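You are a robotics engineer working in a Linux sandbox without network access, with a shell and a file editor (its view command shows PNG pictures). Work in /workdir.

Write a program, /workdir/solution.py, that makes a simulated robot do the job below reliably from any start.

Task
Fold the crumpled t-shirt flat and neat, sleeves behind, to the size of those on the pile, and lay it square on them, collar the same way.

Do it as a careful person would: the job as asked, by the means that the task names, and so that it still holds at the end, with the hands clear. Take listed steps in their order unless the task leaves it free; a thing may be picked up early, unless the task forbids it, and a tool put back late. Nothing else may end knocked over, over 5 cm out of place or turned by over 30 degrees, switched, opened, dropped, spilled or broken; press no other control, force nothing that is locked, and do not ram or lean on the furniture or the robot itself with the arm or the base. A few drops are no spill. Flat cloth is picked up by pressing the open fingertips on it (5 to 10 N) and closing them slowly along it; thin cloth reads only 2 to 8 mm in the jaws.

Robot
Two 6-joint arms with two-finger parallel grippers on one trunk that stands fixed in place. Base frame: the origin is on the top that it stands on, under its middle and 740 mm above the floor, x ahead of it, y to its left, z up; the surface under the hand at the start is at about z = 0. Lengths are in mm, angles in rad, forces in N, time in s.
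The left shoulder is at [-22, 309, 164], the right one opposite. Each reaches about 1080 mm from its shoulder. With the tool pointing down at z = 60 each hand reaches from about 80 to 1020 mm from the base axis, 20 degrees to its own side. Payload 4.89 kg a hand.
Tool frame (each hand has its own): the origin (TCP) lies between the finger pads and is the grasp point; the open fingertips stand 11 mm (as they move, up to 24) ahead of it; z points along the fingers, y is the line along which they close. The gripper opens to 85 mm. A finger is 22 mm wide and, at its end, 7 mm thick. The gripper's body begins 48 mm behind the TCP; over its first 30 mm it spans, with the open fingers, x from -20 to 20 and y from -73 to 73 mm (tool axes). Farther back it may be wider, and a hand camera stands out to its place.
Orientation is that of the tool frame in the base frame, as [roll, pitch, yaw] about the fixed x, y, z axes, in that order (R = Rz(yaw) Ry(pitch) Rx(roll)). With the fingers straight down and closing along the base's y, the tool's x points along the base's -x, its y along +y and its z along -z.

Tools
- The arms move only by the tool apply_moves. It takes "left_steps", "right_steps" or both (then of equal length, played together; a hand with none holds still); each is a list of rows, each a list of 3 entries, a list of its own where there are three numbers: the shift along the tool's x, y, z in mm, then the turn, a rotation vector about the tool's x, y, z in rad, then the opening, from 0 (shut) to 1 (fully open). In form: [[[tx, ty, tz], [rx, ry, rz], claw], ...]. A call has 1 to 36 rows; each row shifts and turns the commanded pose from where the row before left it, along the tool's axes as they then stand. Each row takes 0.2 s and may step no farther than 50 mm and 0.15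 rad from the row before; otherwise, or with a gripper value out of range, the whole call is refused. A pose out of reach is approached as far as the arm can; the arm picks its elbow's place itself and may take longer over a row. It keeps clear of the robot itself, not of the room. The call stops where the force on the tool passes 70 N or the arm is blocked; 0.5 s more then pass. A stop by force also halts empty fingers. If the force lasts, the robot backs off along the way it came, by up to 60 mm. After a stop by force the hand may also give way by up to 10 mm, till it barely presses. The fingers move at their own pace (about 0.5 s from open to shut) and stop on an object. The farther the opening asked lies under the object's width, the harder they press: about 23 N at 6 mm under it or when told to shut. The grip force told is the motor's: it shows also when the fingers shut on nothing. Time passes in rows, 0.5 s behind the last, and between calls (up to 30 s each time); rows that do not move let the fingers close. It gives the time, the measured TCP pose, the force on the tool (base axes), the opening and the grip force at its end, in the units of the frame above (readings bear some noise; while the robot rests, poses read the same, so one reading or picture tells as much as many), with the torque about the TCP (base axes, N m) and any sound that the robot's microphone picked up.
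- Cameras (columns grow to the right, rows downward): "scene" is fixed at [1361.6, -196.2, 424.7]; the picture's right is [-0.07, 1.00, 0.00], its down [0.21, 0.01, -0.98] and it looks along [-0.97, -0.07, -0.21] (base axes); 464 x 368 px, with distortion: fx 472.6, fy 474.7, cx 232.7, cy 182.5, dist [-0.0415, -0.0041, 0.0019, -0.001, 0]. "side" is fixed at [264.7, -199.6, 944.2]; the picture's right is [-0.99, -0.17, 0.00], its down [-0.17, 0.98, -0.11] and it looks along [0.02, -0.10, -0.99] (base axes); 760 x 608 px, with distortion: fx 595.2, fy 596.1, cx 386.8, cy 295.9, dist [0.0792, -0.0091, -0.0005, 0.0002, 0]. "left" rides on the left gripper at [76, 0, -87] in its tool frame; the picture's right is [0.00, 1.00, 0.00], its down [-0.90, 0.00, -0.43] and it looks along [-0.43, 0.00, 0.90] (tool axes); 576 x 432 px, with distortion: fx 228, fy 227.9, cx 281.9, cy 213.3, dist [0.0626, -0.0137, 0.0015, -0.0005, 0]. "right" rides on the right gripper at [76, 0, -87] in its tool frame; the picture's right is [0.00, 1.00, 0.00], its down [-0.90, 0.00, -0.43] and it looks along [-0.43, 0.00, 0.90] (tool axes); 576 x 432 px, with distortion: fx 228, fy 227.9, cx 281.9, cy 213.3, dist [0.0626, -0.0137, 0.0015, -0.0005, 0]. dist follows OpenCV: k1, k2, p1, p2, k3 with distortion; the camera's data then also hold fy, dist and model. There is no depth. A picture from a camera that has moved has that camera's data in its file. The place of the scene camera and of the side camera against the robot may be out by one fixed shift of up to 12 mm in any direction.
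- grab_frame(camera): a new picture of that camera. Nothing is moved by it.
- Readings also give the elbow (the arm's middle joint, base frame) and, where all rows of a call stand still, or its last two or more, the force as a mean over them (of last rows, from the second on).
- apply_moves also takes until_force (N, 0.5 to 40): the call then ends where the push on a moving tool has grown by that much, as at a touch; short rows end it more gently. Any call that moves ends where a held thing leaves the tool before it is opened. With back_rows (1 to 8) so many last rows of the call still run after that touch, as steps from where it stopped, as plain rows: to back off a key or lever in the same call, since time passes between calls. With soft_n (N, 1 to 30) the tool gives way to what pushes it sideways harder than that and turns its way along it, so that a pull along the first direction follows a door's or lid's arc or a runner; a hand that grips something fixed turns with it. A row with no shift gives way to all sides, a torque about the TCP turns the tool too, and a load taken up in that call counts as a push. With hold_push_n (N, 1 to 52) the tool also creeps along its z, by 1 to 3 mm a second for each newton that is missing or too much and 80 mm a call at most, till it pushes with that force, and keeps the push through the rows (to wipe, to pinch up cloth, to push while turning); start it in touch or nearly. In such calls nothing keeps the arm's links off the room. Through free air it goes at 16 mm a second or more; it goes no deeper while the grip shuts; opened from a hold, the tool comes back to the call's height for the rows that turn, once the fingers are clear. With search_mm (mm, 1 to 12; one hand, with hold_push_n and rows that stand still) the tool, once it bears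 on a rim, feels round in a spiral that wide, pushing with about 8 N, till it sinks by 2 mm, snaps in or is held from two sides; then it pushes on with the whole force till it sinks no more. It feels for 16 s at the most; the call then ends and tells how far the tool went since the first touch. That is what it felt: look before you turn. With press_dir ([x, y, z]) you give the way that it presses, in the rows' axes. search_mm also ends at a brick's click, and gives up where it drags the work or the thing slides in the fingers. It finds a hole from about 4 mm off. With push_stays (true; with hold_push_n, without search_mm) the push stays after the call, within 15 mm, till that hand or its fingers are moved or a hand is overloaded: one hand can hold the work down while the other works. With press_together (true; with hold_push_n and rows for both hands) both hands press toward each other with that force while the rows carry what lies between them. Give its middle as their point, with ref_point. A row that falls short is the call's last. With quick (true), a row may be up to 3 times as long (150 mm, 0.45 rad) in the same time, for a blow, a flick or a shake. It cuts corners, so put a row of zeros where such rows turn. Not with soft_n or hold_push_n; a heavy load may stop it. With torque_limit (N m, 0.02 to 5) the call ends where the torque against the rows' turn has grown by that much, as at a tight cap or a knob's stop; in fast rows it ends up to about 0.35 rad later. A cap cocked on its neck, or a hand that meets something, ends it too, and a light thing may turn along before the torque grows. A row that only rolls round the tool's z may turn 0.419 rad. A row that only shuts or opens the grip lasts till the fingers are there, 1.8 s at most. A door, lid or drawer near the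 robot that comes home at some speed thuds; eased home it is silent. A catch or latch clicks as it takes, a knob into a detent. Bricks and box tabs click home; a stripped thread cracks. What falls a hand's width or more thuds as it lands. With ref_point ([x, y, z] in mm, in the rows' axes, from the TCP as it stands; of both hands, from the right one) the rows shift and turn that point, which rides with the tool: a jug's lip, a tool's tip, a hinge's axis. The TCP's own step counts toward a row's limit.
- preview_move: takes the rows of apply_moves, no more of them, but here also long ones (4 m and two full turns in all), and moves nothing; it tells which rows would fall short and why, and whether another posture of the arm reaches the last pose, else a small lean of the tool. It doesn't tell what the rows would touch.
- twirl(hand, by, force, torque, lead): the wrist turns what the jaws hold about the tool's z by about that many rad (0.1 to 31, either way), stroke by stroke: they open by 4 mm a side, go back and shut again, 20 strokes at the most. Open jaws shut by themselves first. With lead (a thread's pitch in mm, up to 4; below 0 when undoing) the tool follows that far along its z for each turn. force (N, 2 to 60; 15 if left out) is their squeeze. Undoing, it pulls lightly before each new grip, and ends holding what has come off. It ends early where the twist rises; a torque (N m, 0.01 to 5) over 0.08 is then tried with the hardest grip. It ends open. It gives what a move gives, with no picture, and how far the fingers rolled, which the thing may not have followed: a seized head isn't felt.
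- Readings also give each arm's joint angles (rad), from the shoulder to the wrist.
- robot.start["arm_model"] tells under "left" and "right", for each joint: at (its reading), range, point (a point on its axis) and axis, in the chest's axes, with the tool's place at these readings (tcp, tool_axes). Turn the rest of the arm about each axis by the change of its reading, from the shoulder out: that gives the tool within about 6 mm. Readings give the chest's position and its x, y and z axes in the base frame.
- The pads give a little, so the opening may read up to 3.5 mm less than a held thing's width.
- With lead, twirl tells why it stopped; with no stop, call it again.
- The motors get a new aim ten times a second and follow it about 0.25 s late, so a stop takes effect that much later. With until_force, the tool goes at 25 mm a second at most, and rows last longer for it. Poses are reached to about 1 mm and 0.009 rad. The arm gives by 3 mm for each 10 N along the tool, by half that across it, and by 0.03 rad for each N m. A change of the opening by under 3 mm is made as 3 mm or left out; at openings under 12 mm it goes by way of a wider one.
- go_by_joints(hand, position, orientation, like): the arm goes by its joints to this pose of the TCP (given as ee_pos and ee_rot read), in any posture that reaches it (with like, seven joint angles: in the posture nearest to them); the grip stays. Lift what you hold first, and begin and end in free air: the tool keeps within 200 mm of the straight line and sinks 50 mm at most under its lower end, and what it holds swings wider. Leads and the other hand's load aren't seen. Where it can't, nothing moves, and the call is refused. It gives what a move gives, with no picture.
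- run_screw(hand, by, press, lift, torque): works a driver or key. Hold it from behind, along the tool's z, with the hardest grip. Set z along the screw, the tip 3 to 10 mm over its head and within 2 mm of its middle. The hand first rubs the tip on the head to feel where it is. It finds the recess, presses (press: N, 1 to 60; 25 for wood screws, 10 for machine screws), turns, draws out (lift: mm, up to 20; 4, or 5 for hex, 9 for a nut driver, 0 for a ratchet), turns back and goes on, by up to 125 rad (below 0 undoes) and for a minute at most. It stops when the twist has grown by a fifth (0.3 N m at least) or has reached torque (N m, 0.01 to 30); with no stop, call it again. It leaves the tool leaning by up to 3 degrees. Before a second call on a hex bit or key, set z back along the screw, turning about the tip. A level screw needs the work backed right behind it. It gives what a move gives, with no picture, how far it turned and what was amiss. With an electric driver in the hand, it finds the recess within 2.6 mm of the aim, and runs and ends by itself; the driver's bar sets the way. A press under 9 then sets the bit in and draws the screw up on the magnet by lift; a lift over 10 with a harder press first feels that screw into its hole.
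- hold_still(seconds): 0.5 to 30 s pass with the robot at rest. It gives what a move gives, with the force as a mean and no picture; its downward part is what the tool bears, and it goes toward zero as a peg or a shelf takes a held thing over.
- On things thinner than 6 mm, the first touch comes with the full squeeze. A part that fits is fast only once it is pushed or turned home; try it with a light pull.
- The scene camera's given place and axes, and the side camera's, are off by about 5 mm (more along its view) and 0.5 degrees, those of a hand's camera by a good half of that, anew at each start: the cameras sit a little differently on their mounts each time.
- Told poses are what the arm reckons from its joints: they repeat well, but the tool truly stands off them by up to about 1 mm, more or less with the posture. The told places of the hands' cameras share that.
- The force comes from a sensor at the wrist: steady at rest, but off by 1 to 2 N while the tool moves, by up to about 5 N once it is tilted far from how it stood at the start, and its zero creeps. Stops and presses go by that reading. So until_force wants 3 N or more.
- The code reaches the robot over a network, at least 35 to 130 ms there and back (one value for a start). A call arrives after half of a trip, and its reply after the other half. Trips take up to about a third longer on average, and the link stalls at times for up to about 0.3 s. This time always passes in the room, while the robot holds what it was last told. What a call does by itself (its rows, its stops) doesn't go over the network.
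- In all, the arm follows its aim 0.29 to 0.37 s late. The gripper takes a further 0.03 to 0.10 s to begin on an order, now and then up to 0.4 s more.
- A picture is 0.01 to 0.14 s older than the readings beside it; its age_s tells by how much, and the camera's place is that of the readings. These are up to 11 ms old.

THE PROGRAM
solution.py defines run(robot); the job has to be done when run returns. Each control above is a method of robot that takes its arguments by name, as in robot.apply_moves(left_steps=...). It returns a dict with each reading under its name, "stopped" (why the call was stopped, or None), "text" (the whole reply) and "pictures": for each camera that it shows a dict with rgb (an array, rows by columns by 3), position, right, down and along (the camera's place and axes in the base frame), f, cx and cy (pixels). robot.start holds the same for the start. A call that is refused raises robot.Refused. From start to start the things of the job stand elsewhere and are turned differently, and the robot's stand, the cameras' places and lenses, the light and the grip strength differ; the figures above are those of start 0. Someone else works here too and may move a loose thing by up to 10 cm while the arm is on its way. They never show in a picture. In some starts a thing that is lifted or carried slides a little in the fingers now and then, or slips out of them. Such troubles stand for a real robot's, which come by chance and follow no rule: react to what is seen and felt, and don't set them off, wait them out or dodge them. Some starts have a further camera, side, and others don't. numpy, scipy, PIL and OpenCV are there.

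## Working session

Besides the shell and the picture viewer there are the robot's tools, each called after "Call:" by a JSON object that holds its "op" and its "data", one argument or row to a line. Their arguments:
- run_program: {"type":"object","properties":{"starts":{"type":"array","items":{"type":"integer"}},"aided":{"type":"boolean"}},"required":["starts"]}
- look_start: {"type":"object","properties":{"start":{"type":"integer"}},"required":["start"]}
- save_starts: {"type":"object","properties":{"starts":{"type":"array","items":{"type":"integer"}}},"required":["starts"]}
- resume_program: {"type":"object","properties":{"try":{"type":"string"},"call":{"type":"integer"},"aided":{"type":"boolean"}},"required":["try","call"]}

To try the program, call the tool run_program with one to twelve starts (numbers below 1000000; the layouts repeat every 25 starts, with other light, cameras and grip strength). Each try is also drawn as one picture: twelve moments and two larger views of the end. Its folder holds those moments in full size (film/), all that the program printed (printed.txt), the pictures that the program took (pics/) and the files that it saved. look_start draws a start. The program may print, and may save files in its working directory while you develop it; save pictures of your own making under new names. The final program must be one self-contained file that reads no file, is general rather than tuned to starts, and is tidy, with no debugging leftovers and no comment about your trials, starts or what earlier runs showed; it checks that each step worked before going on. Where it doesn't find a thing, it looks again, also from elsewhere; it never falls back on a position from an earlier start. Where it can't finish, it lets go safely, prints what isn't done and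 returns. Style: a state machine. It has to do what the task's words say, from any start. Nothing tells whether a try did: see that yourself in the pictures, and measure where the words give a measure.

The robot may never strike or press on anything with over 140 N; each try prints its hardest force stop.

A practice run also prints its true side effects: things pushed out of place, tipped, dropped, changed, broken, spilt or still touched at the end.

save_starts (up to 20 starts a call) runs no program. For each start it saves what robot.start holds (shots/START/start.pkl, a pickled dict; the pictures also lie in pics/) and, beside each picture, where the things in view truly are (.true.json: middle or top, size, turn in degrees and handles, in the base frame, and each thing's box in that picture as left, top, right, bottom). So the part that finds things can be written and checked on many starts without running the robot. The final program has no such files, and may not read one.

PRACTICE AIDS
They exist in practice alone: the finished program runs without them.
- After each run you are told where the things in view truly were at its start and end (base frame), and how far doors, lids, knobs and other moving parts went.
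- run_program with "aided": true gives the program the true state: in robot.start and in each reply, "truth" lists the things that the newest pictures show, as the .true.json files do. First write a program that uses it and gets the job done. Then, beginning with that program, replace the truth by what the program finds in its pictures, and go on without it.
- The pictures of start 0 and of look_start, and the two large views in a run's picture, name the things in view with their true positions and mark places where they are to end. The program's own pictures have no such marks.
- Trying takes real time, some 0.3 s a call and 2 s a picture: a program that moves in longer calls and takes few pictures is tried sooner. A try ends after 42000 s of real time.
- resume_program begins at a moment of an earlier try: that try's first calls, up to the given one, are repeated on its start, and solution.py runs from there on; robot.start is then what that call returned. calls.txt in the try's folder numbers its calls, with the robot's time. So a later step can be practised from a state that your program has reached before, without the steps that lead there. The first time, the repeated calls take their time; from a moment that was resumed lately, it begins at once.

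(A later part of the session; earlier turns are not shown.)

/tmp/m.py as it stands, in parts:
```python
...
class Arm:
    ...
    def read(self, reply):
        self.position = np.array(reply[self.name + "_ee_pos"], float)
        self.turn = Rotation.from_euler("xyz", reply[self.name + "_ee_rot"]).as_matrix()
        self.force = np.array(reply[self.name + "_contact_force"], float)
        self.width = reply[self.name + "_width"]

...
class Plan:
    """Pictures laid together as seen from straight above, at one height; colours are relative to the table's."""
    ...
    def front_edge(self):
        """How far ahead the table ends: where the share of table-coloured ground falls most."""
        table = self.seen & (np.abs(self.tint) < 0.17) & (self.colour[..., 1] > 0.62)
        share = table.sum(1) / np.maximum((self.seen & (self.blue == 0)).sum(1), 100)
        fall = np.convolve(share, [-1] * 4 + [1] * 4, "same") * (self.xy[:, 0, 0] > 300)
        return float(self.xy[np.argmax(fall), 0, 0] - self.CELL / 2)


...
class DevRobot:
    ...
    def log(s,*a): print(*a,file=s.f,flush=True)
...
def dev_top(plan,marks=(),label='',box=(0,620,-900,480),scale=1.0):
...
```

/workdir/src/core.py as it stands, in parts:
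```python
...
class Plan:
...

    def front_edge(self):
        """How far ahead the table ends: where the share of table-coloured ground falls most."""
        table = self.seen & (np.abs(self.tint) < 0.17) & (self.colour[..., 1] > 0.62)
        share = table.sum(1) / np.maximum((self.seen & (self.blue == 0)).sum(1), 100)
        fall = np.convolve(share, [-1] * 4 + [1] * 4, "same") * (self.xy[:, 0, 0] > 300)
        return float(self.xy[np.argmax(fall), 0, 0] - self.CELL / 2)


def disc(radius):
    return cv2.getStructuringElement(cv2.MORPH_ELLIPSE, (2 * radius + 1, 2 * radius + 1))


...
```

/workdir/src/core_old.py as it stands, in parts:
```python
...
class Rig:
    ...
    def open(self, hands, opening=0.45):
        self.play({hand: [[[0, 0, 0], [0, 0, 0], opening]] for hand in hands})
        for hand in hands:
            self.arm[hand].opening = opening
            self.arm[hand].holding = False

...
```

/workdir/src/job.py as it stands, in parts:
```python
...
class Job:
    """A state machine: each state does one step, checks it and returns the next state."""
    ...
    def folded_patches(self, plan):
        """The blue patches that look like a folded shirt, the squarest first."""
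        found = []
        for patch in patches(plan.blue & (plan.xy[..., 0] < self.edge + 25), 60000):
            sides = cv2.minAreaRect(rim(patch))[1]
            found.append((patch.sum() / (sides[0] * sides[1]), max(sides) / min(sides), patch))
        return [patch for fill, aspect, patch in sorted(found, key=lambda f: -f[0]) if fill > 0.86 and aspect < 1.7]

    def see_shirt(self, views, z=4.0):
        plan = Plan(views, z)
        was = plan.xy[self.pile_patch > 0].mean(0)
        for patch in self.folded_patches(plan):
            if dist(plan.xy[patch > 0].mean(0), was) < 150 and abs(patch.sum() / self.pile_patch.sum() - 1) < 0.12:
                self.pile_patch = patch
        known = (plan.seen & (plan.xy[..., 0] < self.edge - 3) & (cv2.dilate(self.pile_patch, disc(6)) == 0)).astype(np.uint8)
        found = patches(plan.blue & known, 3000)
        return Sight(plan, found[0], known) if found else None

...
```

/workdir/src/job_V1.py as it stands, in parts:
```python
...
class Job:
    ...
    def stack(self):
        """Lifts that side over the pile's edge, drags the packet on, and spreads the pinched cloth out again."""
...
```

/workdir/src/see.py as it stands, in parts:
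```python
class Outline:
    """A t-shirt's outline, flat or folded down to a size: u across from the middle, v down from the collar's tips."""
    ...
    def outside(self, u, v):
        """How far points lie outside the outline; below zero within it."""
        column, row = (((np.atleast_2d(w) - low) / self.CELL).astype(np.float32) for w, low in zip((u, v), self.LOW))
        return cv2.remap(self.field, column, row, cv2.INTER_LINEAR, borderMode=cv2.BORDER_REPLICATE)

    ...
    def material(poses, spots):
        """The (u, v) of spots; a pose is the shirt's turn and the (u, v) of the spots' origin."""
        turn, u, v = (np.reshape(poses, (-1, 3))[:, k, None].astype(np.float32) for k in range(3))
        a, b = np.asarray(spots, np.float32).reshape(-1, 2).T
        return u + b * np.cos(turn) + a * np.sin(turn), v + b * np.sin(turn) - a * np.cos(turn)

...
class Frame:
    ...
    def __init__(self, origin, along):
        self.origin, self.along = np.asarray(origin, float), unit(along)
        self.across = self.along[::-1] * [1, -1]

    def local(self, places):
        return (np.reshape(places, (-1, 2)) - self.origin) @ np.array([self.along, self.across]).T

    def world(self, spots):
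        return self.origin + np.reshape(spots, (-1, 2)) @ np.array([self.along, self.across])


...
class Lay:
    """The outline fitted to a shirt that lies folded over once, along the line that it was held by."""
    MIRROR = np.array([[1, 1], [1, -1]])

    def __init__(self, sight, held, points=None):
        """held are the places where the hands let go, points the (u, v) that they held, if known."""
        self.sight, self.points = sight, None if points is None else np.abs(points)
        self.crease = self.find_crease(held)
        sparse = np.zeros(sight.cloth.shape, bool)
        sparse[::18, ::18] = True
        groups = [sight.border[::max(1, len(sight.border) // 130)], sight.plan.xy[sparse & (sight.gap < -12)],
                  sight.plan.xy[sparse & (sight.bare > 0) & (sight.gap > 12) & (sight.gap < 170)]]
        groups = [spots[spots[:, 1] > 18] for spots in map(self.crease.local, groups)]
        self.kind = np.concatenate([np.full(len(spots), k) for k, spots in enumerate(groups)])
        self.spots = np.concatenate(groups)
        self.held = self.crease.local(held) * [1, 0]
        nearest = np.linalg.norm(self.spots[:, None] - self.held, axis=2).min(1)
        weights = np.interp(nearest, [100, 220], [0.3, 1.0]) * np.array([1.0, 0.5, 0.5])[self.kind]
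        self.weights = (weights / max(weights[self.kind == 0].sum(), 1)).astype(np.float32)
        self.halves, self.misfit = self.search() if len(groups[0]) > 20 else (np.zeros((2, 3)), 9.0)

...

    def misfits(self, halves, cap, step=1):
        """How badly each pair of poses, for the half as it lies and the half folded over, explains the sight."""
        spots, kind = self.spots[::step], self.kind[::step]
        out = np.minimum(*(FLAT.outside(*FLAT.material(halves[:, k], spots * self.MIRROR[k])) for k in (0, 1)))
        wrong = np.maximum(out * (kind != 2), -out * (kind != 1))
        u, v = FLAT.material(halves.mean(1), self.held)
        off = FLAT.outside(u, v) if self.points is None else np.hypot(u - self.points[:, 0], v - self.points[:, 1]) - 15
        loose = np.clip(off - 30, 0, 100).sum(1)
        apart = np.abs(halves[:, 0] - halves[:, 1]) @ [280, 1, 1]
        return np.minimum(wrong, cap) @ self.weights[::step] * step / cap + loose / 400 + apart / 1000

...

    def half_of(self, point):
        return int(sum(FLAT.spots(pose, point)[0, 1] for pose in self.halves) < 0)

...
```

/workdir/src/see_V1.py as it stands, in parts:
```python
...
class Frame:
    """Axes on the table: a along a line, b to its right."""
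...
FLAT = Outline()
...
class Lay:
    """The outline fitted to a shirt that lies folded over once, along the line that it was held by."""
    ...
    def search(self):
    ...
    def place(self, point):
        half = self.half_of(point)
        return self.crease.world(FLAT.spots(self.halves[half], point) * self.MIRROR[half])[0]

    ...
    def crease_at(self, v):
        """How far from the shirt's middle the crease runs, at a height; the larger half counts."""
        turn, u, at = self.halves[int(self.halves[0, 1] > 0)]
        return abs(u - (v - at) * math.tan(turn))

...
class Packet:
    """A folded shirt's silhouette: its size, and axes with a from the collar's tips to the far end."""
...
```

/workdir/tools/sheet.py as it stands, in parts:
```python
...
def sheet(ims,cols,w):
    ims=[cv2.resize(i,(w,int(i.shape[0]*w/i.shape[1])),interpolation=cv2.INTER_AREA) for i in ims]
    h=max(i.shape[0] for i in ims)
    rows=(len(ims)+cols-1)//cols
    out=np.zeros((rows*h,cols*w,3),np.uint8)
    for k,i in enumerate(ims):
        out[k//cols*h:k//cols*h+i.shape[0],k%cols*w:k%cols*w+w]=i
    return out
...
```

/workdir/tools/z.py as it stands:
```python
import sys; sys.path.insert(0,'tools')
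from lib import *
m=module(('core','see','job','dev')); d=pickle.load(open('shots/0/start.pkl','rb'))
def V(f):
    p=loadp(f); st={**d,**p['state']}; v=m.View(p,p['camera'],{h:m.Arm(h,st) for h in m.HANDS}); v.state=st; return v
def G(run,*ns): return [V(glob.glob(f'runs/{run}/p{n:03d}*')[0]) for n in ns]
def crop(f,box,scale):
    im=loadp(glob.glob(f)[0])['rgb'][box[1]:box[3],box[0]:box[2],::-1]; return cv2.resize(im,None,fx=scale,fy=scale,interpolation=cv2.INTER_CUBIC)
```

View /workdir/view/a.png

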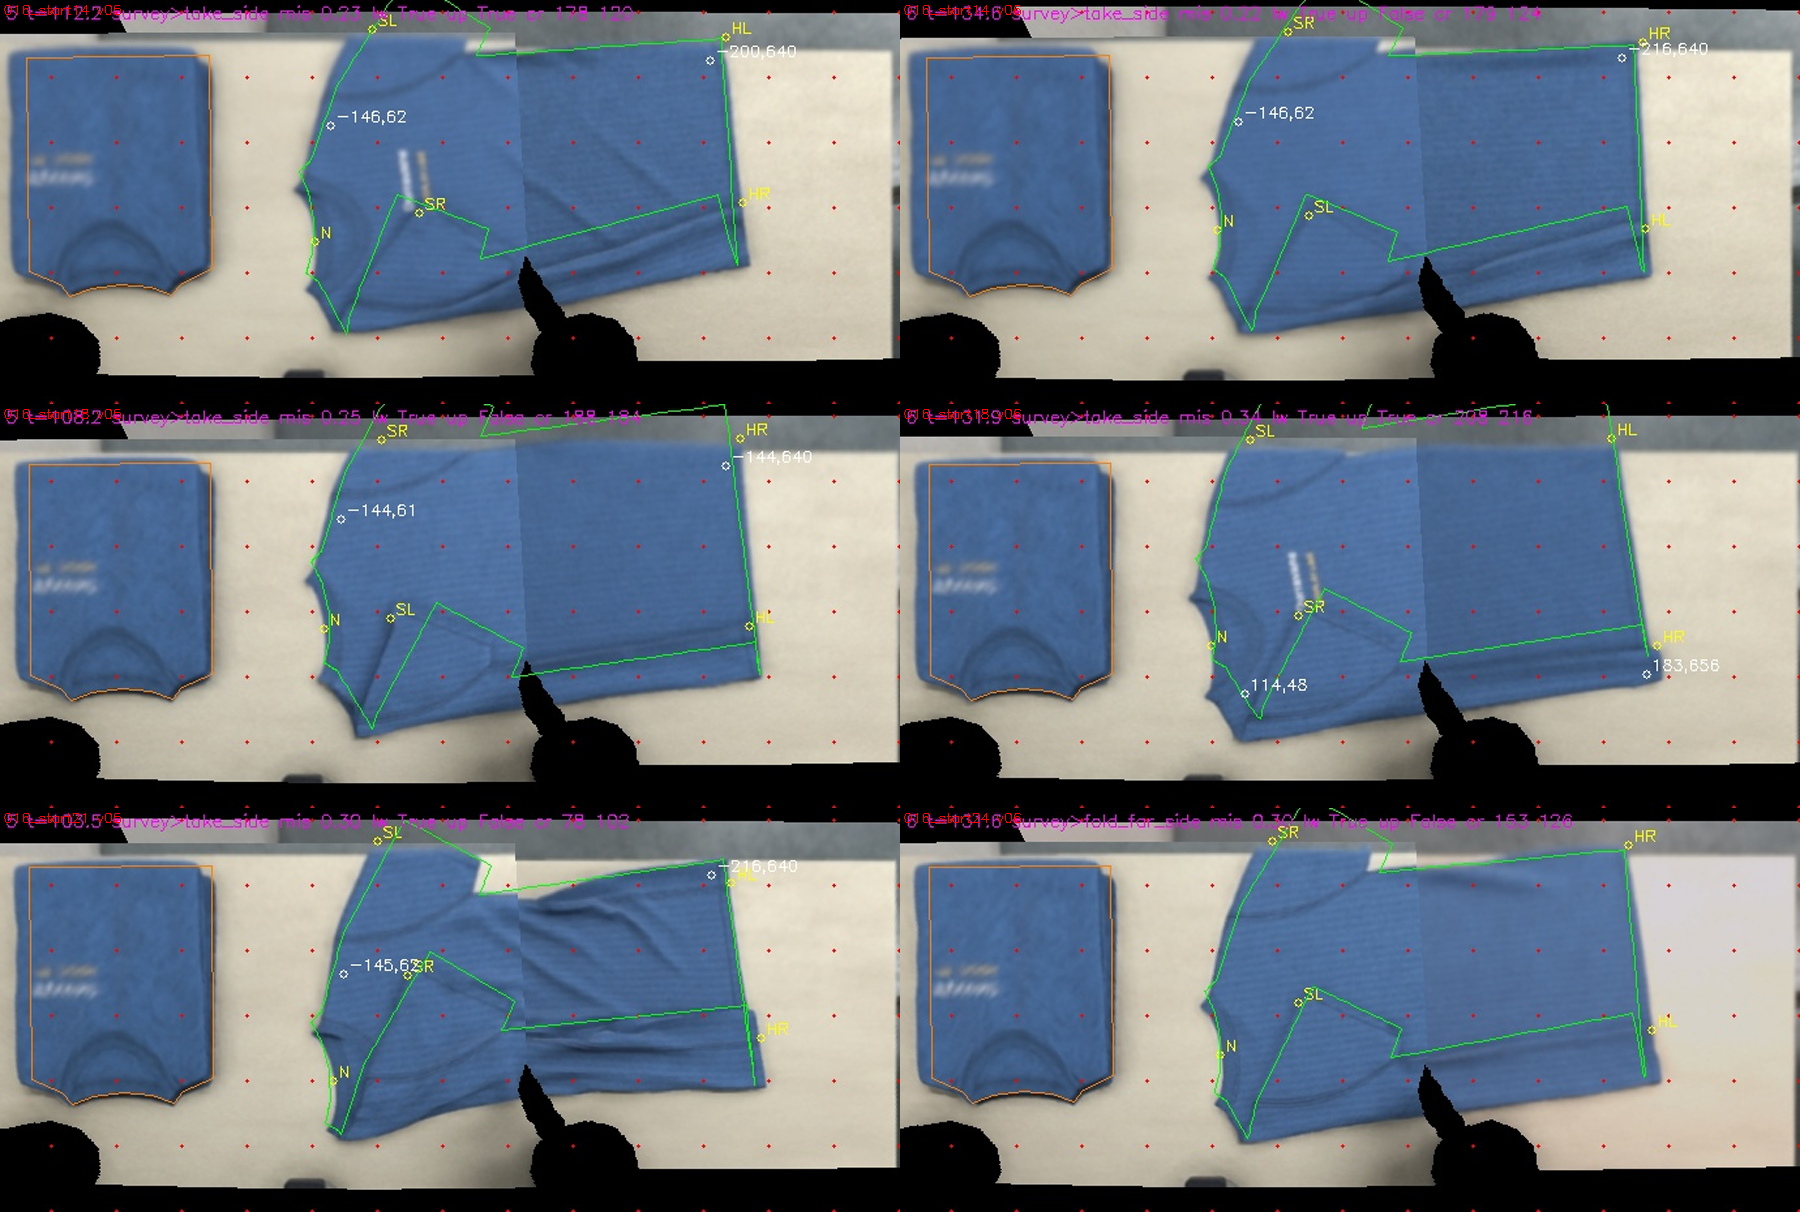

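```bash
cd /workdir; cat > /tmp/a.py <<'E'
exec(open('tools/z.py').read())
import os
ims=[]
for run in sorted(glob.glob('runs/016_*'))+sorted(glob.glob('runs/008_*'))[:6]:
    run=os.path.basename(run)
    try: vs=G(run,1,2)
    except Exception as e: print(run,e); continue
    p=m.Plan(vs,0.0); xs=p.xy[:,0,0]; ok=p.seen&(p.blue==0)
    g=np.array([np.median(p.colour[i,ok[i],1]) if ok[i].sum()>50 else np.nan for i in range(len(xs))])
    print(run,p.front_edge(),' '.join('%.2f'%g[i] for i in range(318,365,2)))
    im=m.dev_top(p,[],run,box=(460,700,-1000,600)); ims.append(im)
print(xs[318:365:2])
cv2.imwrite('view/a.png',sheet(ims,2,800))
E
python /tmp/a.py
```

```text
016_start13 545.0 0.99 0.98 0.82 0.63 0.72 0.57 0.54 0.54 0.54 0.53 0.53 0.54 0.54 0.54 0.54 0.54 0.54 0.54 nan nan nan nan nan nan
016_start14 561.0 0.95 0.95 0.83 0.68 0.70 0.70 0.63 0.59 0.57 0.58 0.60 0.61 0.61 0.61 0.61 0.62 0.62 0.62 0.55 nan nan nan nan nan
016_start15 553.0 0.94 0.92 0.88 0.84 0.70 0.59 0.59 0.59 0.59 0.60 0.60 0.60 0.62 0.62 0.63 0.63 0.57 nan nan nan nan nan nan nan
016_start16 549.0 0.95 0.93 0.82 0.70 0.60 0.58 0.58 0.59 0.59 0.59 0.59 0.59 0.60 0.60 0.60 0.60 0.61 0.61 0.56 nan nan nan nan nan
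016_start17 549.0 0.98 0.95 0.83 0.65 0.58 0.57 0.58 0.58 0.59 0.58 0.59 0.59 0.59 0.59 0.59 0.59 0.60 0.60 0.56 nan nan nan nan nan
016_start18 549.0 0.92 0.92 0.85 0.72 0.57 0.55 0.55 0.55 0.55 0.54 0.54 0.54 0.54 0.55 0.55 0.55 0.56 0.55 0.56 nan nan nan nan nan
016_start19 607.0 0.93 0.87 0.79 0.80 0.66 0.59 0.60 0.60 0.59 0.59 0.60 0.61 0.62 0.63 0.63 0.63 0.63 0.55 nan nan nan nan nan nan
016_start20 549.0 0.92 0.88 0.74 0.68 0.59 0.58 0.58 0.59 0.60 0.61 0.61 0.61 0.62 0.62 0.62 0.63 0.60 0.64 nan nan nan nan nan nan
016_start21 551.0 0.96 0.76 0.77 0.66 0.58 0.55 0.56 0.56 0.57 0.56 0.55 0.56 0.56 0.56 0.56 0.57 0.56 0.53 nan nan nan nan nan nan
016_start22 559.0 0.92 0.92 0.92 0.90 0.80 0.79 0.62 0.57 0.56 0.56 0.57 0.58 0.58 0.58 0.59 0.59 0.59 nan nan nan nan nan nan nan
016_start23 555.0 0.93 0.92 0.91 0.80 0.75 0.61 0.58 0.59 0.59 0.58 0.61 0.62 0.63 0.63 0.64 0.64 0.58 nan nan nan nan nan nan nan
016_start24 553.0 0.97 0.95 0.93 0.78 0.63 0.58 0.57 0.58 0.58 0.58 0.57 0.57 0.57 0.58 0.58 0.58 0.58 0.59 nan nan nan nan nan nan
008_start0 553.0 0.97 0.97 0.93 0.78 0.71 0.55 0.55 0.55 0.55 0.55 0.54 0.54 0.55 0.55 0.55 0.55 0.56 nan nan nan nan nan nan nan
008_start1 545.0 0.91 0.81 0.72 0.62 0.59 0.60 0.61 0.61 0.62 0.63 0.62 0.63 0.63 0.63 0.64 0.64 0.65 0.63 nan nan nan nan nan nan
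008_start10 551.0 0.93 0.92 0.85 0.77 0.66 0.63 0.63 0.64 0.64 0.65 0.65 0.66 0.67 0.67 0.67 0.67 0.68 0.64 nan nan nan nan nan nan
008_start11 553.0 0.98 0.97 0.87 0.82 0.72 0.60 0.59 0.59 0.60 0.60 0.59 0.60 0.60 0.61 0.60 0.60 0.56 nan nan nan nan nan nan nan
008_start12 549.0 0.94 0.94 0.87 0.76 0.62 0.57 0.56 0.57 0.57 0.58 0.58 0.58 0.58 0.58 0.59 0.57 0.61 nan nan nan nan nan nan nan
008_start2 551.0 0.97 0.95 0.94 0.80 0.62 0.59 0.60 0.60 0.60 0.61 0.62 0.62 0.63 0.64 0.64 0.64 0.63 0.59 nan nan nan nan nan nan
[536. 540. 544. 548. 552. 556. 560. 564. 568. 572. 576. 580. 584. 588.
 592. 596. 600. 604. 608. 612. 616. 620. 624. 628.]
```

View /workdir/view/a.png

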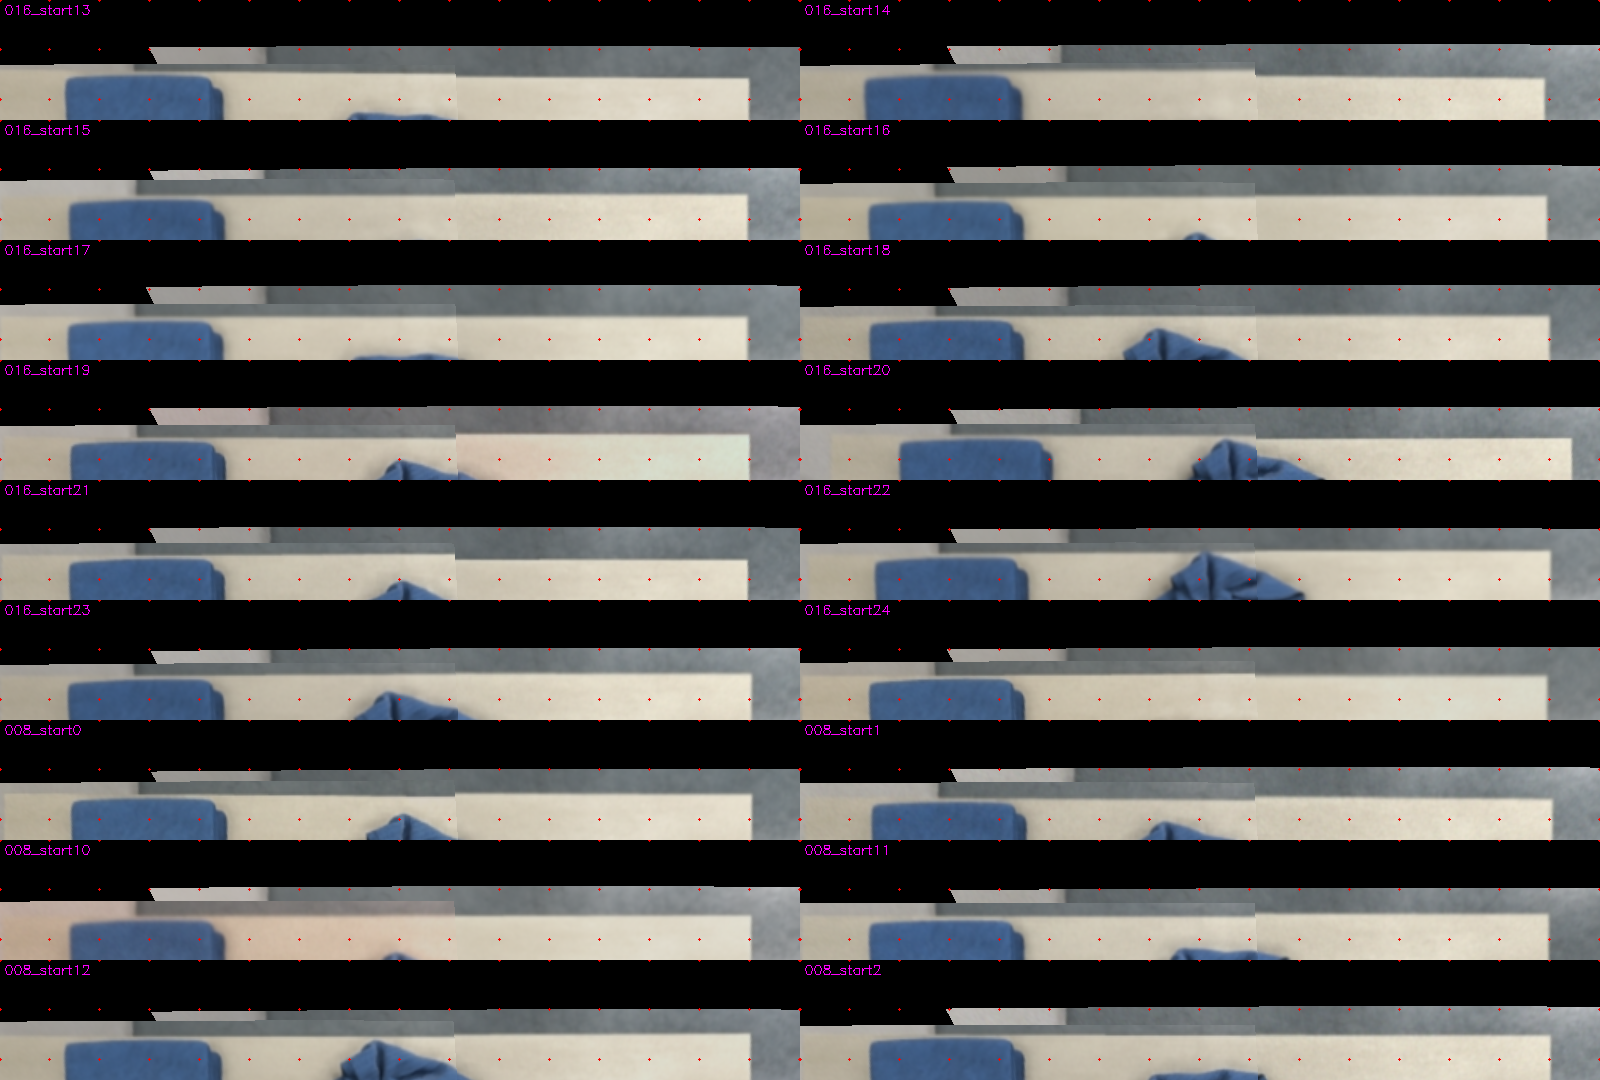

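```bash
cd /workdir; python - <<'E'
s=open('src/core.py').read()
a=s.index('    def front_edge(self):'); b=s.index('def disc(radius)')
s=s[:a]+'''    def front_edge(self):
        """How far ahead the table ends: where the ground darkens most, in the median over its width."""
        light, ground = self.colour[..., 1], self.seen & (cv2.dilate(self.blue, disc(4)) == 0) & (self.xy[..., 0] > 300)
        fall = np.where(ground[:-6] & ground[6:], light[:-6] - light[6:], 0)
        columns = fall.max(0) > 0.15
        return float(np.median(self.xy[fall.argmax(0)[columns] + 3, 0, 0])) if columns.any() else math.inf


'''+s[b:]
open('src/core.py','w').write(s)
s=open('src/job.py').read()
s=s.replace('''        known = (plan.seen & (plan.xy[..., 0] < self.edge - 3) & (cv2.dilate(self.pile_patch, disc(6)) == 0)).astype(np.uint8)
''','''        beyond = plan.xy[..., 0] - self.edge
        on_table = (beyond < -16) | ((beyond < 6) & ((plan.blue > 0) | (plan.colour[..., 1] > 0.78)))
        known = (plan.seen & on_table & (cv2.dilate(self.pile_patch, disc(6)) == 0)).astype(np.uint8)
''')
open('src/job.py','w').write(s)
E
cat > tools/lays.py <<'E'
exec(open('tools/z.py').read())
import os,re,math
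def lays(run):
    """(views, held, label) for each survey that follows a lay"""
    L=open(f'runs/{run}/log.txt').read().split('\n'); out=[]; ends=None; pics=[]
    for l in L:
        g=re.search(r'spread n=\d+ +L\[(\S+) (\S+) (\S+)\] w(\S+) .*R\[(\S+) (\S+) (\S+)\] w(\S+)',l)
        if g and float(g[3])<45 and float(g[4])<20 and ends is None: ends=np.array([[g[1],g[2]],[g[5],g[6]]],float)
        g=re.search(r'pic (\d+) \w+ survey',l)
        if g: pics.append(int(g[1]))
        if 'survey>' in l:
            if ends is not None: out.append((pics[-2:],ends,l.strip()))
            ends=None; pics=[]
    return out
class R: start={**d}
def job_for(run):
    vs=G(run,1,2); R.start={**d,**vs[1].state}; job=m.Job(R); p=m.Plan(vs,0.0); job.edge=p.front_edge(); job.pile_patch=job.folded_patches(p)[0]
    q=m.Packet.__new__(m.Packet); q.frame=m.Frame((163,294),(1,0)); q.width,q.length=279.,363.; job.pile=q; job.pile_top=38.
    return job
def draw(job,lay,label,mk=()):
    O=m.FLAT.corners; O=np.concatenate([np.linspace(a,b,20) for a,b in zip(O,np.roll(O,-1,0))])
    im=m.dev_top(job.sight.plan,[([lay.place(p) for p in O],(0,255,0)),*mk],label,box=(40,600,-860,140))
    for p in job.sight.border[::4]: cv2.circle(im,(int((140-p[1])/2-.5),int((600-p[0])/2-.5)),1,(0,0,255),-1)
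    return im
E
cat > /tmp/a.py <<'E'
exec(open('tools/lays.py').read())
ims=[]
for n,ks in ((14,(1,2,3)),(18,(1,2,3)),(19,(1,)),(20,(1,2)),(21,(1,2)),(22,(1,2)),(24,(2,3)),(15,(1,))):
    run=f'016_start{n}'; job=job_for(run)
    for k in ks:
        pics,ends,lab=lays(run)[k]
        job.sight=job.see_shirt(G(run,*pics)); lay=m.Lay(job.sight,ends)
        s=f'{n}.{k} edge {job.edge:.0f} mis {lay.misfit:.2f} cr {lay.crease_at(50):.0f} {lay.crease_at(640):.0f}'; print(s,'| was',lab[-42:],lay.halves.round(2).tolist())
        ims.append(draw(job,lay,s))
cv2.imwrite('view/a.png',sheet(ims,4,500))
E
python /tmp/a.py
```

```text
14.1 edge 546 mis 0.11 cr 151 225 | was _side mis 0.16 lw True up False cr 119 181 [[-0.12, 188.0, 343.0], [-0.12, 188.0, 343.0]]
14.2 edge 546 mis 0.16 cr 189 175 | was e_side mis 0.23 lw True up True cr 178 120 [[0.02, 182.0, 349.0], [0.02, 182.0, 349.0]]
14.3 edge 546 mis 0.18 cr 207 164 | was _side mis 0.22 lw True up False cr 179 124 [[0.07, 185.0, 353.0], [0.07, 185.0, 353.0]]
18.1 edge 546 mis 0.30 cr 100 141 | was ke_side mis 0.33 lw True up True cr 97 210 [[3.07, 119.0, 323.0], [3.07, 119.0, 323.0]]
18.2 edge 546 mis 0.22 cr 214 195 | was _side mis 0.25 lw True up False cr 188 184 [[0.03, 204.0, 348.0], [0.03, 204.0, 348.0]]
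18.3 edge 546 mis 0.23 cr 188 234 | was e_side mis 0.34 lw True up True cr 208 216 [[-0.08, 210.0, 336.0], [-0.08, 210.0, 336.0]]
19.1 edge 548 mis 0.19 cr 129 198 | was side mis 0.36 lw False up False cr 112 168 [[-0.12, 163.0, 338.0], [-0.12, 163.0, 338.0]]
20.1 edge 542 mis 0.08 cr 99 214 | was e_side mis 0.14 lw True up False cr 98 208 [[-0.19, 156.0, 343.0], [-0.19, 156.0, 343.0]]
20.2 edge 542 mis 0.20 cr 110 122 | was _side mis 0.21 lw True up False cr 108 126 [[-0.02, 116.0, 347.0], [-0.02, 116.0, 347.0]]
21.1 edge 540 mis 0.12 cr 88 233 | was e_side mis 0.17 lw True up False cr 95 228 [[-0.24, 158.0, 334.0], [-0.24, 158.0, 334.0]]
21.2 edge 540 mis 0.26 cr 67 102 | was e_side mis 0.30 lw True up False cr 78 102 [[-0.06, 85.0, 346.0], [-0.06, 85.0, 346.0]]
22.1 edge 556 mis 0.30 cr 91 200 | was _side mis 0.48 lw False up True cr 112 210 [[-0.18, 140.0, 317.0], [-0.18, 140.0, 317.0]]
22.2 edge 556 mis 0.10 cr 153 83 | was e_side mis 0.14 lw True up False cr 152 83 [[0.12, 118.0, 347.0], [0.12, 118.0, 347.0]]
24.2 edge 548 mis 0.14 cr 168 193 | was e_side mis 0.25 lw True up True cr 149 153 [[-0.04, 180.0, 334.0], [-0.04, 180.0, 334.0]]
24.3 edge 548 mis 0.29 cr 150 130 | was _side mis 0.30 lw True up False cr 153 126 [[0.03, 140.0, 351.0], [0.03, 140.0, 351.0]]
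15.1 edge 550 mis 0.45 cr 103 133 | was w_out mis 0.60 lw False up True cr 248 275 [[-0.05, 120.0, 388.0], [-0.05, 120.0, 383.0]]
```

View /workdir/view/a.png

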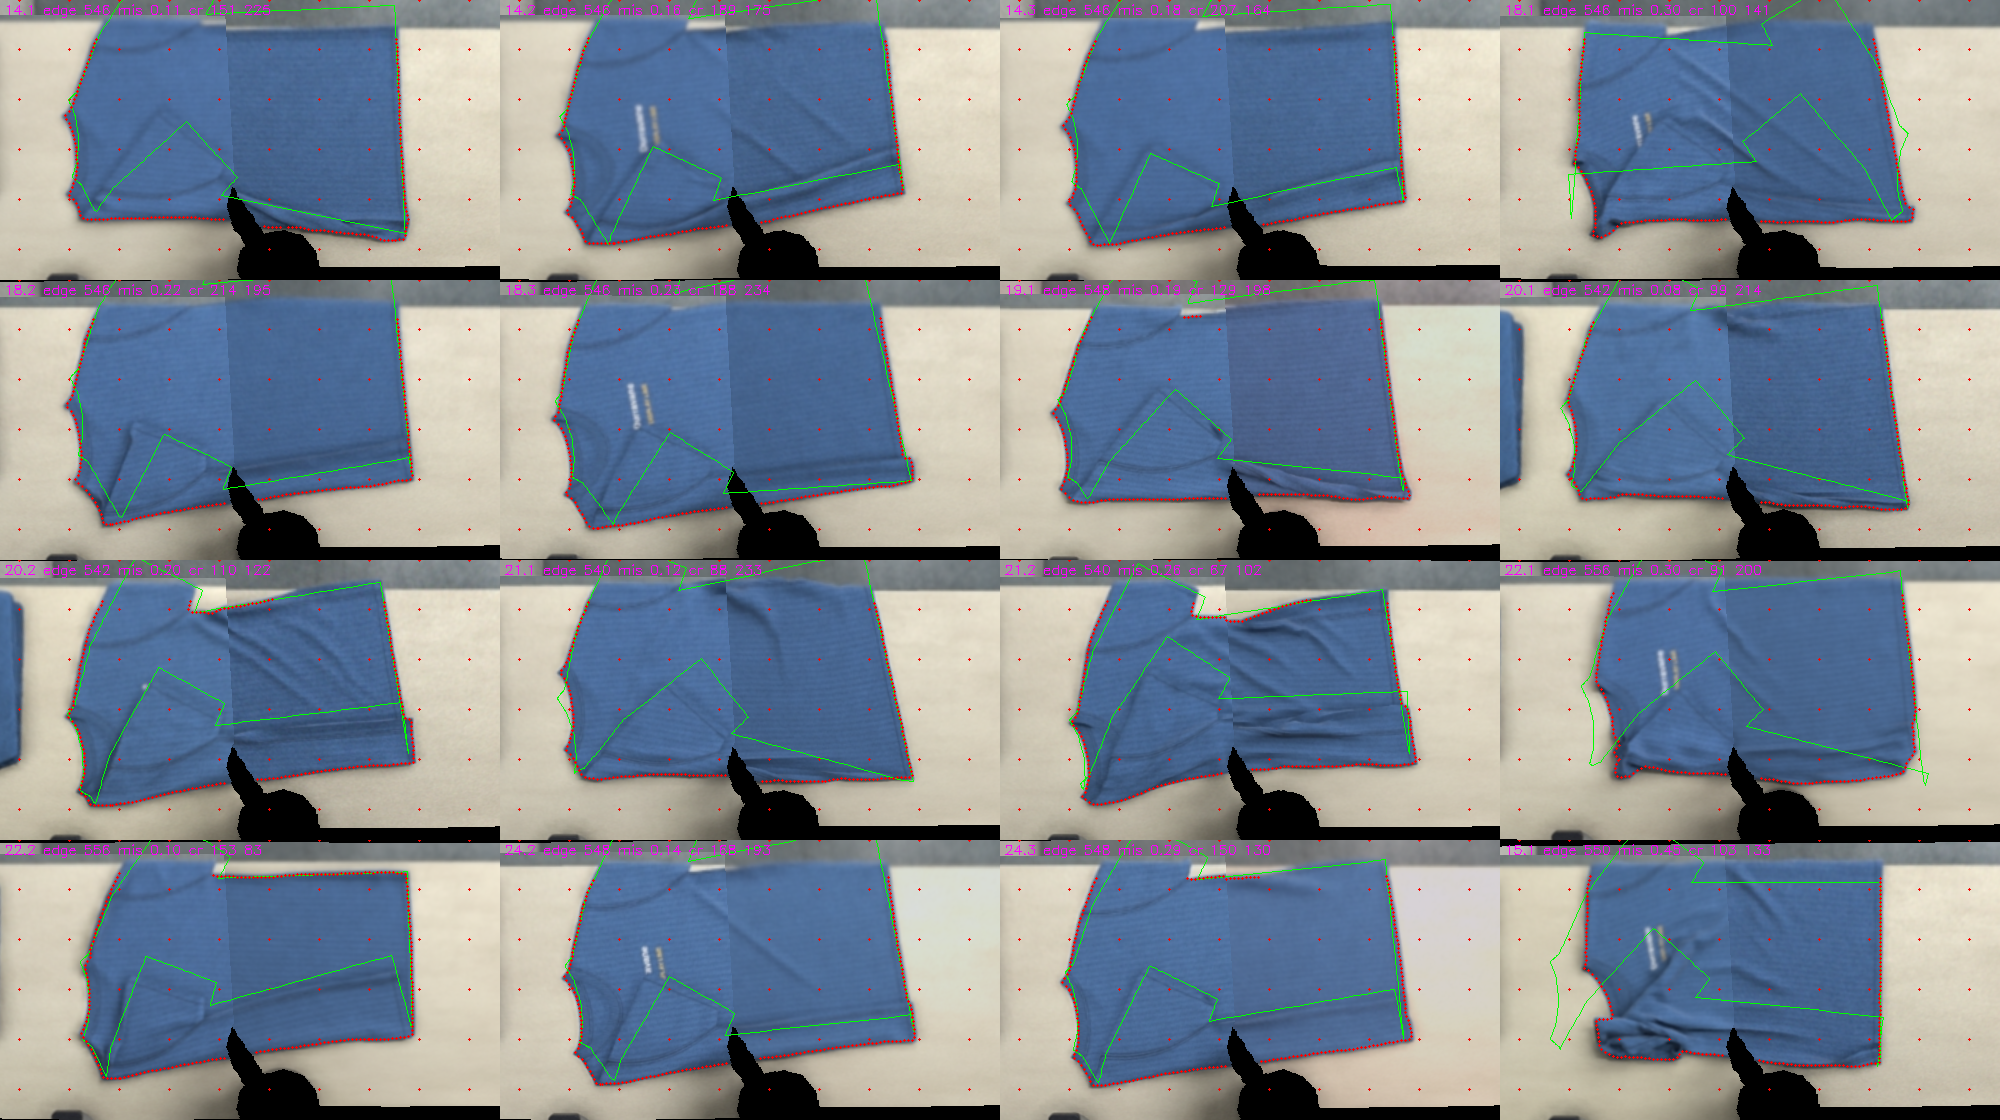

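```bash
cd /workdir; python - <<'E'
s=open('src/see.py').read()
a=s.index('    def misfits(self'); b=s.index('    def half_of(self')
s=s[:a]+'''    def misfits(self, halves, stretch, cap, step=1):
        """How badly each pair of poses, for the half as it lies and the half folded over, explains the sight."""
        spots, kind = self.spots[::step] / [stretch, 1], self.kind[::step]
        out = np.minimum(*(FLAT.outside(*FLAT.material(halves[:, k], spots * self.MIRROR[k])) for k in (0, 1)))
        wrong = np.maximum(out * (kind != 2), -out * (kind != 1))
        u, v = FLAT.material(halves.mean(1), self.held)
        off = FLAT.outside(u, v) if self.points is None else np.hypot(u - self.points[:, 0], v - self.points[:, 1]) - 15
        loose = np.clip(off - 30, 0, 100).sum(1)
        apart = np.abs(halves[:, 0] - halves[:, 1]) @ [280, 1, 1]
        return np.minimum(wrong, cap) @ self.weights[::step] * step / cap + loose / 400 + apart / 1000 + abs(stretch - 1) / 2

    def refine(self, halves, stretch, rounds):
        moves = np.concatenate([Outline.AROUND[:, None] * np.array(which)[:, None] for which in ((1, 1), (1, 0), (0, 1))])
        for step, cap, keep in rounds:
            tries = halves[:keep, None] + moves * step
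            costs = self.misfits(tries.reshape(-1, 2, 3), stretch, cap).reshape(len(tries), -1)
            halves = tries[range(len(tries)), costs.argmin(1)][np.argsort(costs.min(1))]
        return float(costs.min()), stretch, halves

    def search(self):
        """Tries all poses coarsely, then refines the best with the shirt a little longer or shorter."""
        grid = np.meshgrid(np.radians(np.arange(-180, 180, 6)), np.arange(0, 250, 25), np.arange(50, 660, 25))
        halves = np.stack(grid, -1).reshape(-1, 1, 3).repeat(2, axis=1)
        halves = halves[np.argsort(self.misfits(halves, 1.0, 45, 2))]
        halves = self.refine(halves, 1.0, ((14, 40, 120), (12, 35, 100), (10, 30, 70), (8, 30, 50)))[2]
        rounds = ((12, 25, 24), (8, 25, 16), (8, 25, 10), (6, 25, 8), (4, 25, 5), (4, 25, 3), (2, 25, 2), (2, 25, 1), (1, 25, 1))
        misfit, self.crease.stretch, halves = min(self.refine(halves, stretch, rounds) for stretch in self.STRETCHES)
        self.held[:, 0] /= self.crease.stretch
        return halves[0], misfit

'''+s[b:]
s=s.replace('''    MIRROR = np.array([[1, 1], [1, -1]])
''','''    MIRROR, STRETCHES = np.array([[1, 1], [1, -1]]), (0.97, 0.985, 1.0, 1.015, 1.03, 1.045)
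''')
s=s.replace('''        self.across = self.along[::-1] * [1, -1]

    def local(self, places):
        return (np.reshape(places, (-1, 2)) - self.origin) @ np.array([self.along, self.across]).T

    def world(self, spots):
        return self.origin + np.reshape(spots, (-1, 2)) @ np.array([self.along, self.across])
''','''        self.across, self.stretch = self.along[::-1] * [1, -1], 1.0

    def local(self, places):
        return (np.reshape(places, (-1, 2)) - self.origin) @ np.array([self.along / self.stretch, self.across]).T

    def world(self, spots):
        return self.origin + np.reshape(spots, (-1, 2)) @ np.array([self.along * self.stretch, self.across])
''')
s=s.replace("weights = np.interp(nearest, [100, 220], [0.3, 1.0])","weights = np.interp(nearest, [60, 200], [0.3 if points is None else 0.8, 1.0])")
open('src/see.py','w').write(s)
E
cat > /tmp/a.py <<'E'
exec(open('tools/lays.py').read())
ims=[]
for n in range(13,25):
    run=f'016_start{n}'; job=job_for(run)
    for k,(pics,ends,lab) in enumerate(lays(run)[:4]):
        vs=G(run,*pics); job.sight=job.see_shirt(vs); t0=time.time()
        T=[t for t in vs[1].state['truth'] if 'neck' in t][0]
        pts=None
        if k: pts=np.array([[145,62],[180,640.]])
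        lay=m.Lay(job.sight,ends,pts); dt=time.time()-t0
        e=lay.place((0,17))-T['neck'][:2]
        s=f'{n}.{k} mis {lay.misfit:.2f} s {lay.crease.stretch} cr {lay.crease_at(50):.0f} {lay.crease_at(640):.0f}'; print(s,'neck err',e.round(),'%.2fs'%dt,'| was',lab[-36:])
        if (n,k) in((14,1),(14,2),(14,3),(18,1),(18,2),(18,3),(19,1),(20,1),(20,2),(21,1),(21,2),(22,1),(22,2),(24,2),(24,3),(15,1)): ims.append(draw(job,lay,s,[('N',T['neck'],(0,255,255))]))
cv2.imwrite('view/a.png',sheet(ims,4,500))
E
python /tmp/a.py
```

```text
13.0 mis 0.24 s 1.0 cr 273 342 neck err [-11.   6.] 0.73s | was mis 0.23 lw False up True cr 270 340
13.1 mis 0.12 s 1.0 cr 133 240 neck err [ 2. -5.] 0.61s | was mis 0.10 lw True up False cr 134 238
14.0 mis 0.34 s 0.97 cr 255 353 neck err [-2.  6.] 0.68s | was mis 0.33 lw False up True cr 239 336
14.1 mis 0.08 s 1.015 cr 125 205 neck err [13. -2.] 0.71s | was mis 0.16 lw True up False cr 119 181
14.2 mis 0.15 s 1.015 cr 170 148 neck err [21.  1.] 0.67s | was  mis 0.23 lw True up True cr 178 120
14.3 mis 0.14 s 1.015 cr 182 142 neck err [22. -1.] 0.81s | was mis 0.22 lw True up False cr 179 124
15.0 mis 0.26 s 1.0 cr 217 356 neck err [-7. -4.] 0.65s | was mis 0.24 lw False up True cr 216 353
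15.1 mis 0.50 s 0.97 cr 137 168 neck err [33. 73.] 0.68s | was mis 0.60 lw False up True cr 248 275
15.2 mis 0.56 s 1.0 cr 221 205 neck err [-52.  21.] 0.64s | was mis 0.24 lw False up True cr 247 250
15.3 mis 0.42 s 1.0 cr 81 45 neck err [-21.  -6.] 0.65s | was  mis 0.35 lw False up False cr 83 42
16.0 mis 0.29 s 0.97 cr 296 372 neck err [-5.  0.] 0.65s | was mis 0.29 lw False up True cr 274 354
16.1 mis 0.24 s 1.015 cr 124 86 neck err [-6. -3.] 0.63s | was  mis 0.19 lw True up False cr 130 82
16.2 mis 0.21 s 1.03 cr 132 108 neck err [-7. -1.] 0.59s | was e mis 0.27 lw True up True cr 143 93
16.3 mis 0.23 s 1.03 cr 118 95 neck err [-12.  -2.] 0.73s | was  mis 0.24 lw True up False cr 129 86
17.0 mis 0.26 s 1.0 cr 441 424 neck err [-13.  16.] 0.65s | was mis 0.26 lw False up True cr 441 424
17.1 mis 0.08 s 1.015 cr 112 218 neck err [13. -2.] 0.60s | was mis 0.14 lw True up False cr 131 240
17.2 mis 0.20 s 1.015 cr 118 159 neck err [11. -0.] 0.75s | was mis 0.20 lw True up False cr 119 160
17.3 mis 0.21 s 1.03 cr 130 124 neck err [-6.  2.] 0.62s | was  mis 0.25 lw True up True cr 145 107
18.0 mis 0.23 s 1.0 cr 299 379 neck err [-8.  6.] 0.61s | was mis 0.21 lw False up True cr 297 373
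18.1 mis 0.30 s 0.97 cr 122 232 neck err [64. 23.] 0.60s | was e mis 0.33 lw True up True cr 97 210
18.2 mis 0.14 s 1.015 cr 177 169 neck err [15. -2.] 0.67s | was mis 0.25 lw True up False cr 188 184
18.3 mis 0.17 s 1.03 cr 167 197 neck err [14.  3.] 0.67s | was  mis 0.34 lw True up True cr 208 216
19.0 mis 0.30 s 1.0 cr 368 386 neck err [-12.   6.] 0.70s | was mis 0.30 lw False up True cr 369 393
19.1 mis 0.11 s 1.015 cr 113 179 neck err [ 4. -8.] 0.70s | was is 0.36 lw False up False cr 112 168
19.2 mis 0.24 s 1.03 cr 134 96 neck err [-7. -5.] 0.62s | was e mis 0.33 lw True up True cr 153 81
19.3 mis 0.21 s 1.03 cr 142 112 neck err [-8. -7.] 0.59s | was is 0.37 lw False up False cr 147 101
20.0 mis 0.25 s 0.985 cr 263 340 neck err [-14.   3.] 0.56s | was mis 0.25 lw False up True cr 254 331
20.1 mis 0.10 s 0.985 cr 119 231 neck err [ -0. -16.] 0.59s | was  mis 0.14 lw True up False cr 98 208
20.2 mis 0.18 s 1.015 cr 100 130 neck err [-9. -3.] 0.70s | was mis 0.21 lw True up False cr 108 126
20.3 mis 0.23 s 1.03 cr 115 107 neck err [-32.  -3.] 0.65s | was mis 0.20 lw True up False cr 134 103
21.0 mis 0.18 s 1.0 cr 413 412 neck err [-5.  3.] 0.63s | was mis 0.17 lw False up True cr 412 413
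21.1 mis 0.19 s 1.0 cr 107 237 neck err [-29.  -6.] 0.63s | was  mis 0.17 lw True up False cr 95 228
21.2 mis 0.32 s 1.0 cr 69 103 neck err [6. 3.] 0.65s | was  mis 0.30 lw True up False cr 78 102
21.3 mis 0.33 s 1.03 cr 105 91 neck err [-49.  -0.] 0.70s | was  mis 0.28 lw True up False cr 132 89
22.0 mis 0.30 s 0.97 cr 233 389 neck err [ 83. -61.] 0.69s | was is 0.32 lw False up False cr 226 377
22.1 mis 0.39 s 0.97 cr 145 212 neck err [56. 14.] 0.62s | was mis 0.48 lw False up True cr 112 210
22.2 mis 0.20 s 1.0 cr 153 83 neck err [ -2. -14.] 0.70s | was  mis 0.14 lw True up False cr 152 83
22.3 mis 0.19 s 1.015 cr 136 129 neck err [  4. -10.] 0.70s | was  mis 0.24 lw True up True cr 141 109
23.0 mis 0.31 s 0.97 cr 289 424 neck err [-4.  1.] 0.68s | was mis 0.30 lw False up True cr 267 388
23.1 mis 0.26 s 1.015 cr 119 107 neck err [-28.  -6.] 0.67s | was  mis 0.20 lw True up False cr 132 94
24.0 mis 0.31 s 1.0 cr 304 427 neck err [-1.  2.] 0.59s | was mis 0.31 lw False up True cr 272 378
24.1 mis 0.07 s 1.0 cr 143 223 neck err [10. -7.] 0.64s | was mis 0.06 lw True up False cr 146 222
24.2 mis 0.11 s 1.015 cr 157 175 neck err [14. -1.] 0.69s | was  mis 0.25 lw True up True cr 149 153
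24.3 mis 0.17 s 1.03 cr 140 142 neck err [5. 4.] 0.68s | was mis 0.30 lw True up False cr 153 126
```

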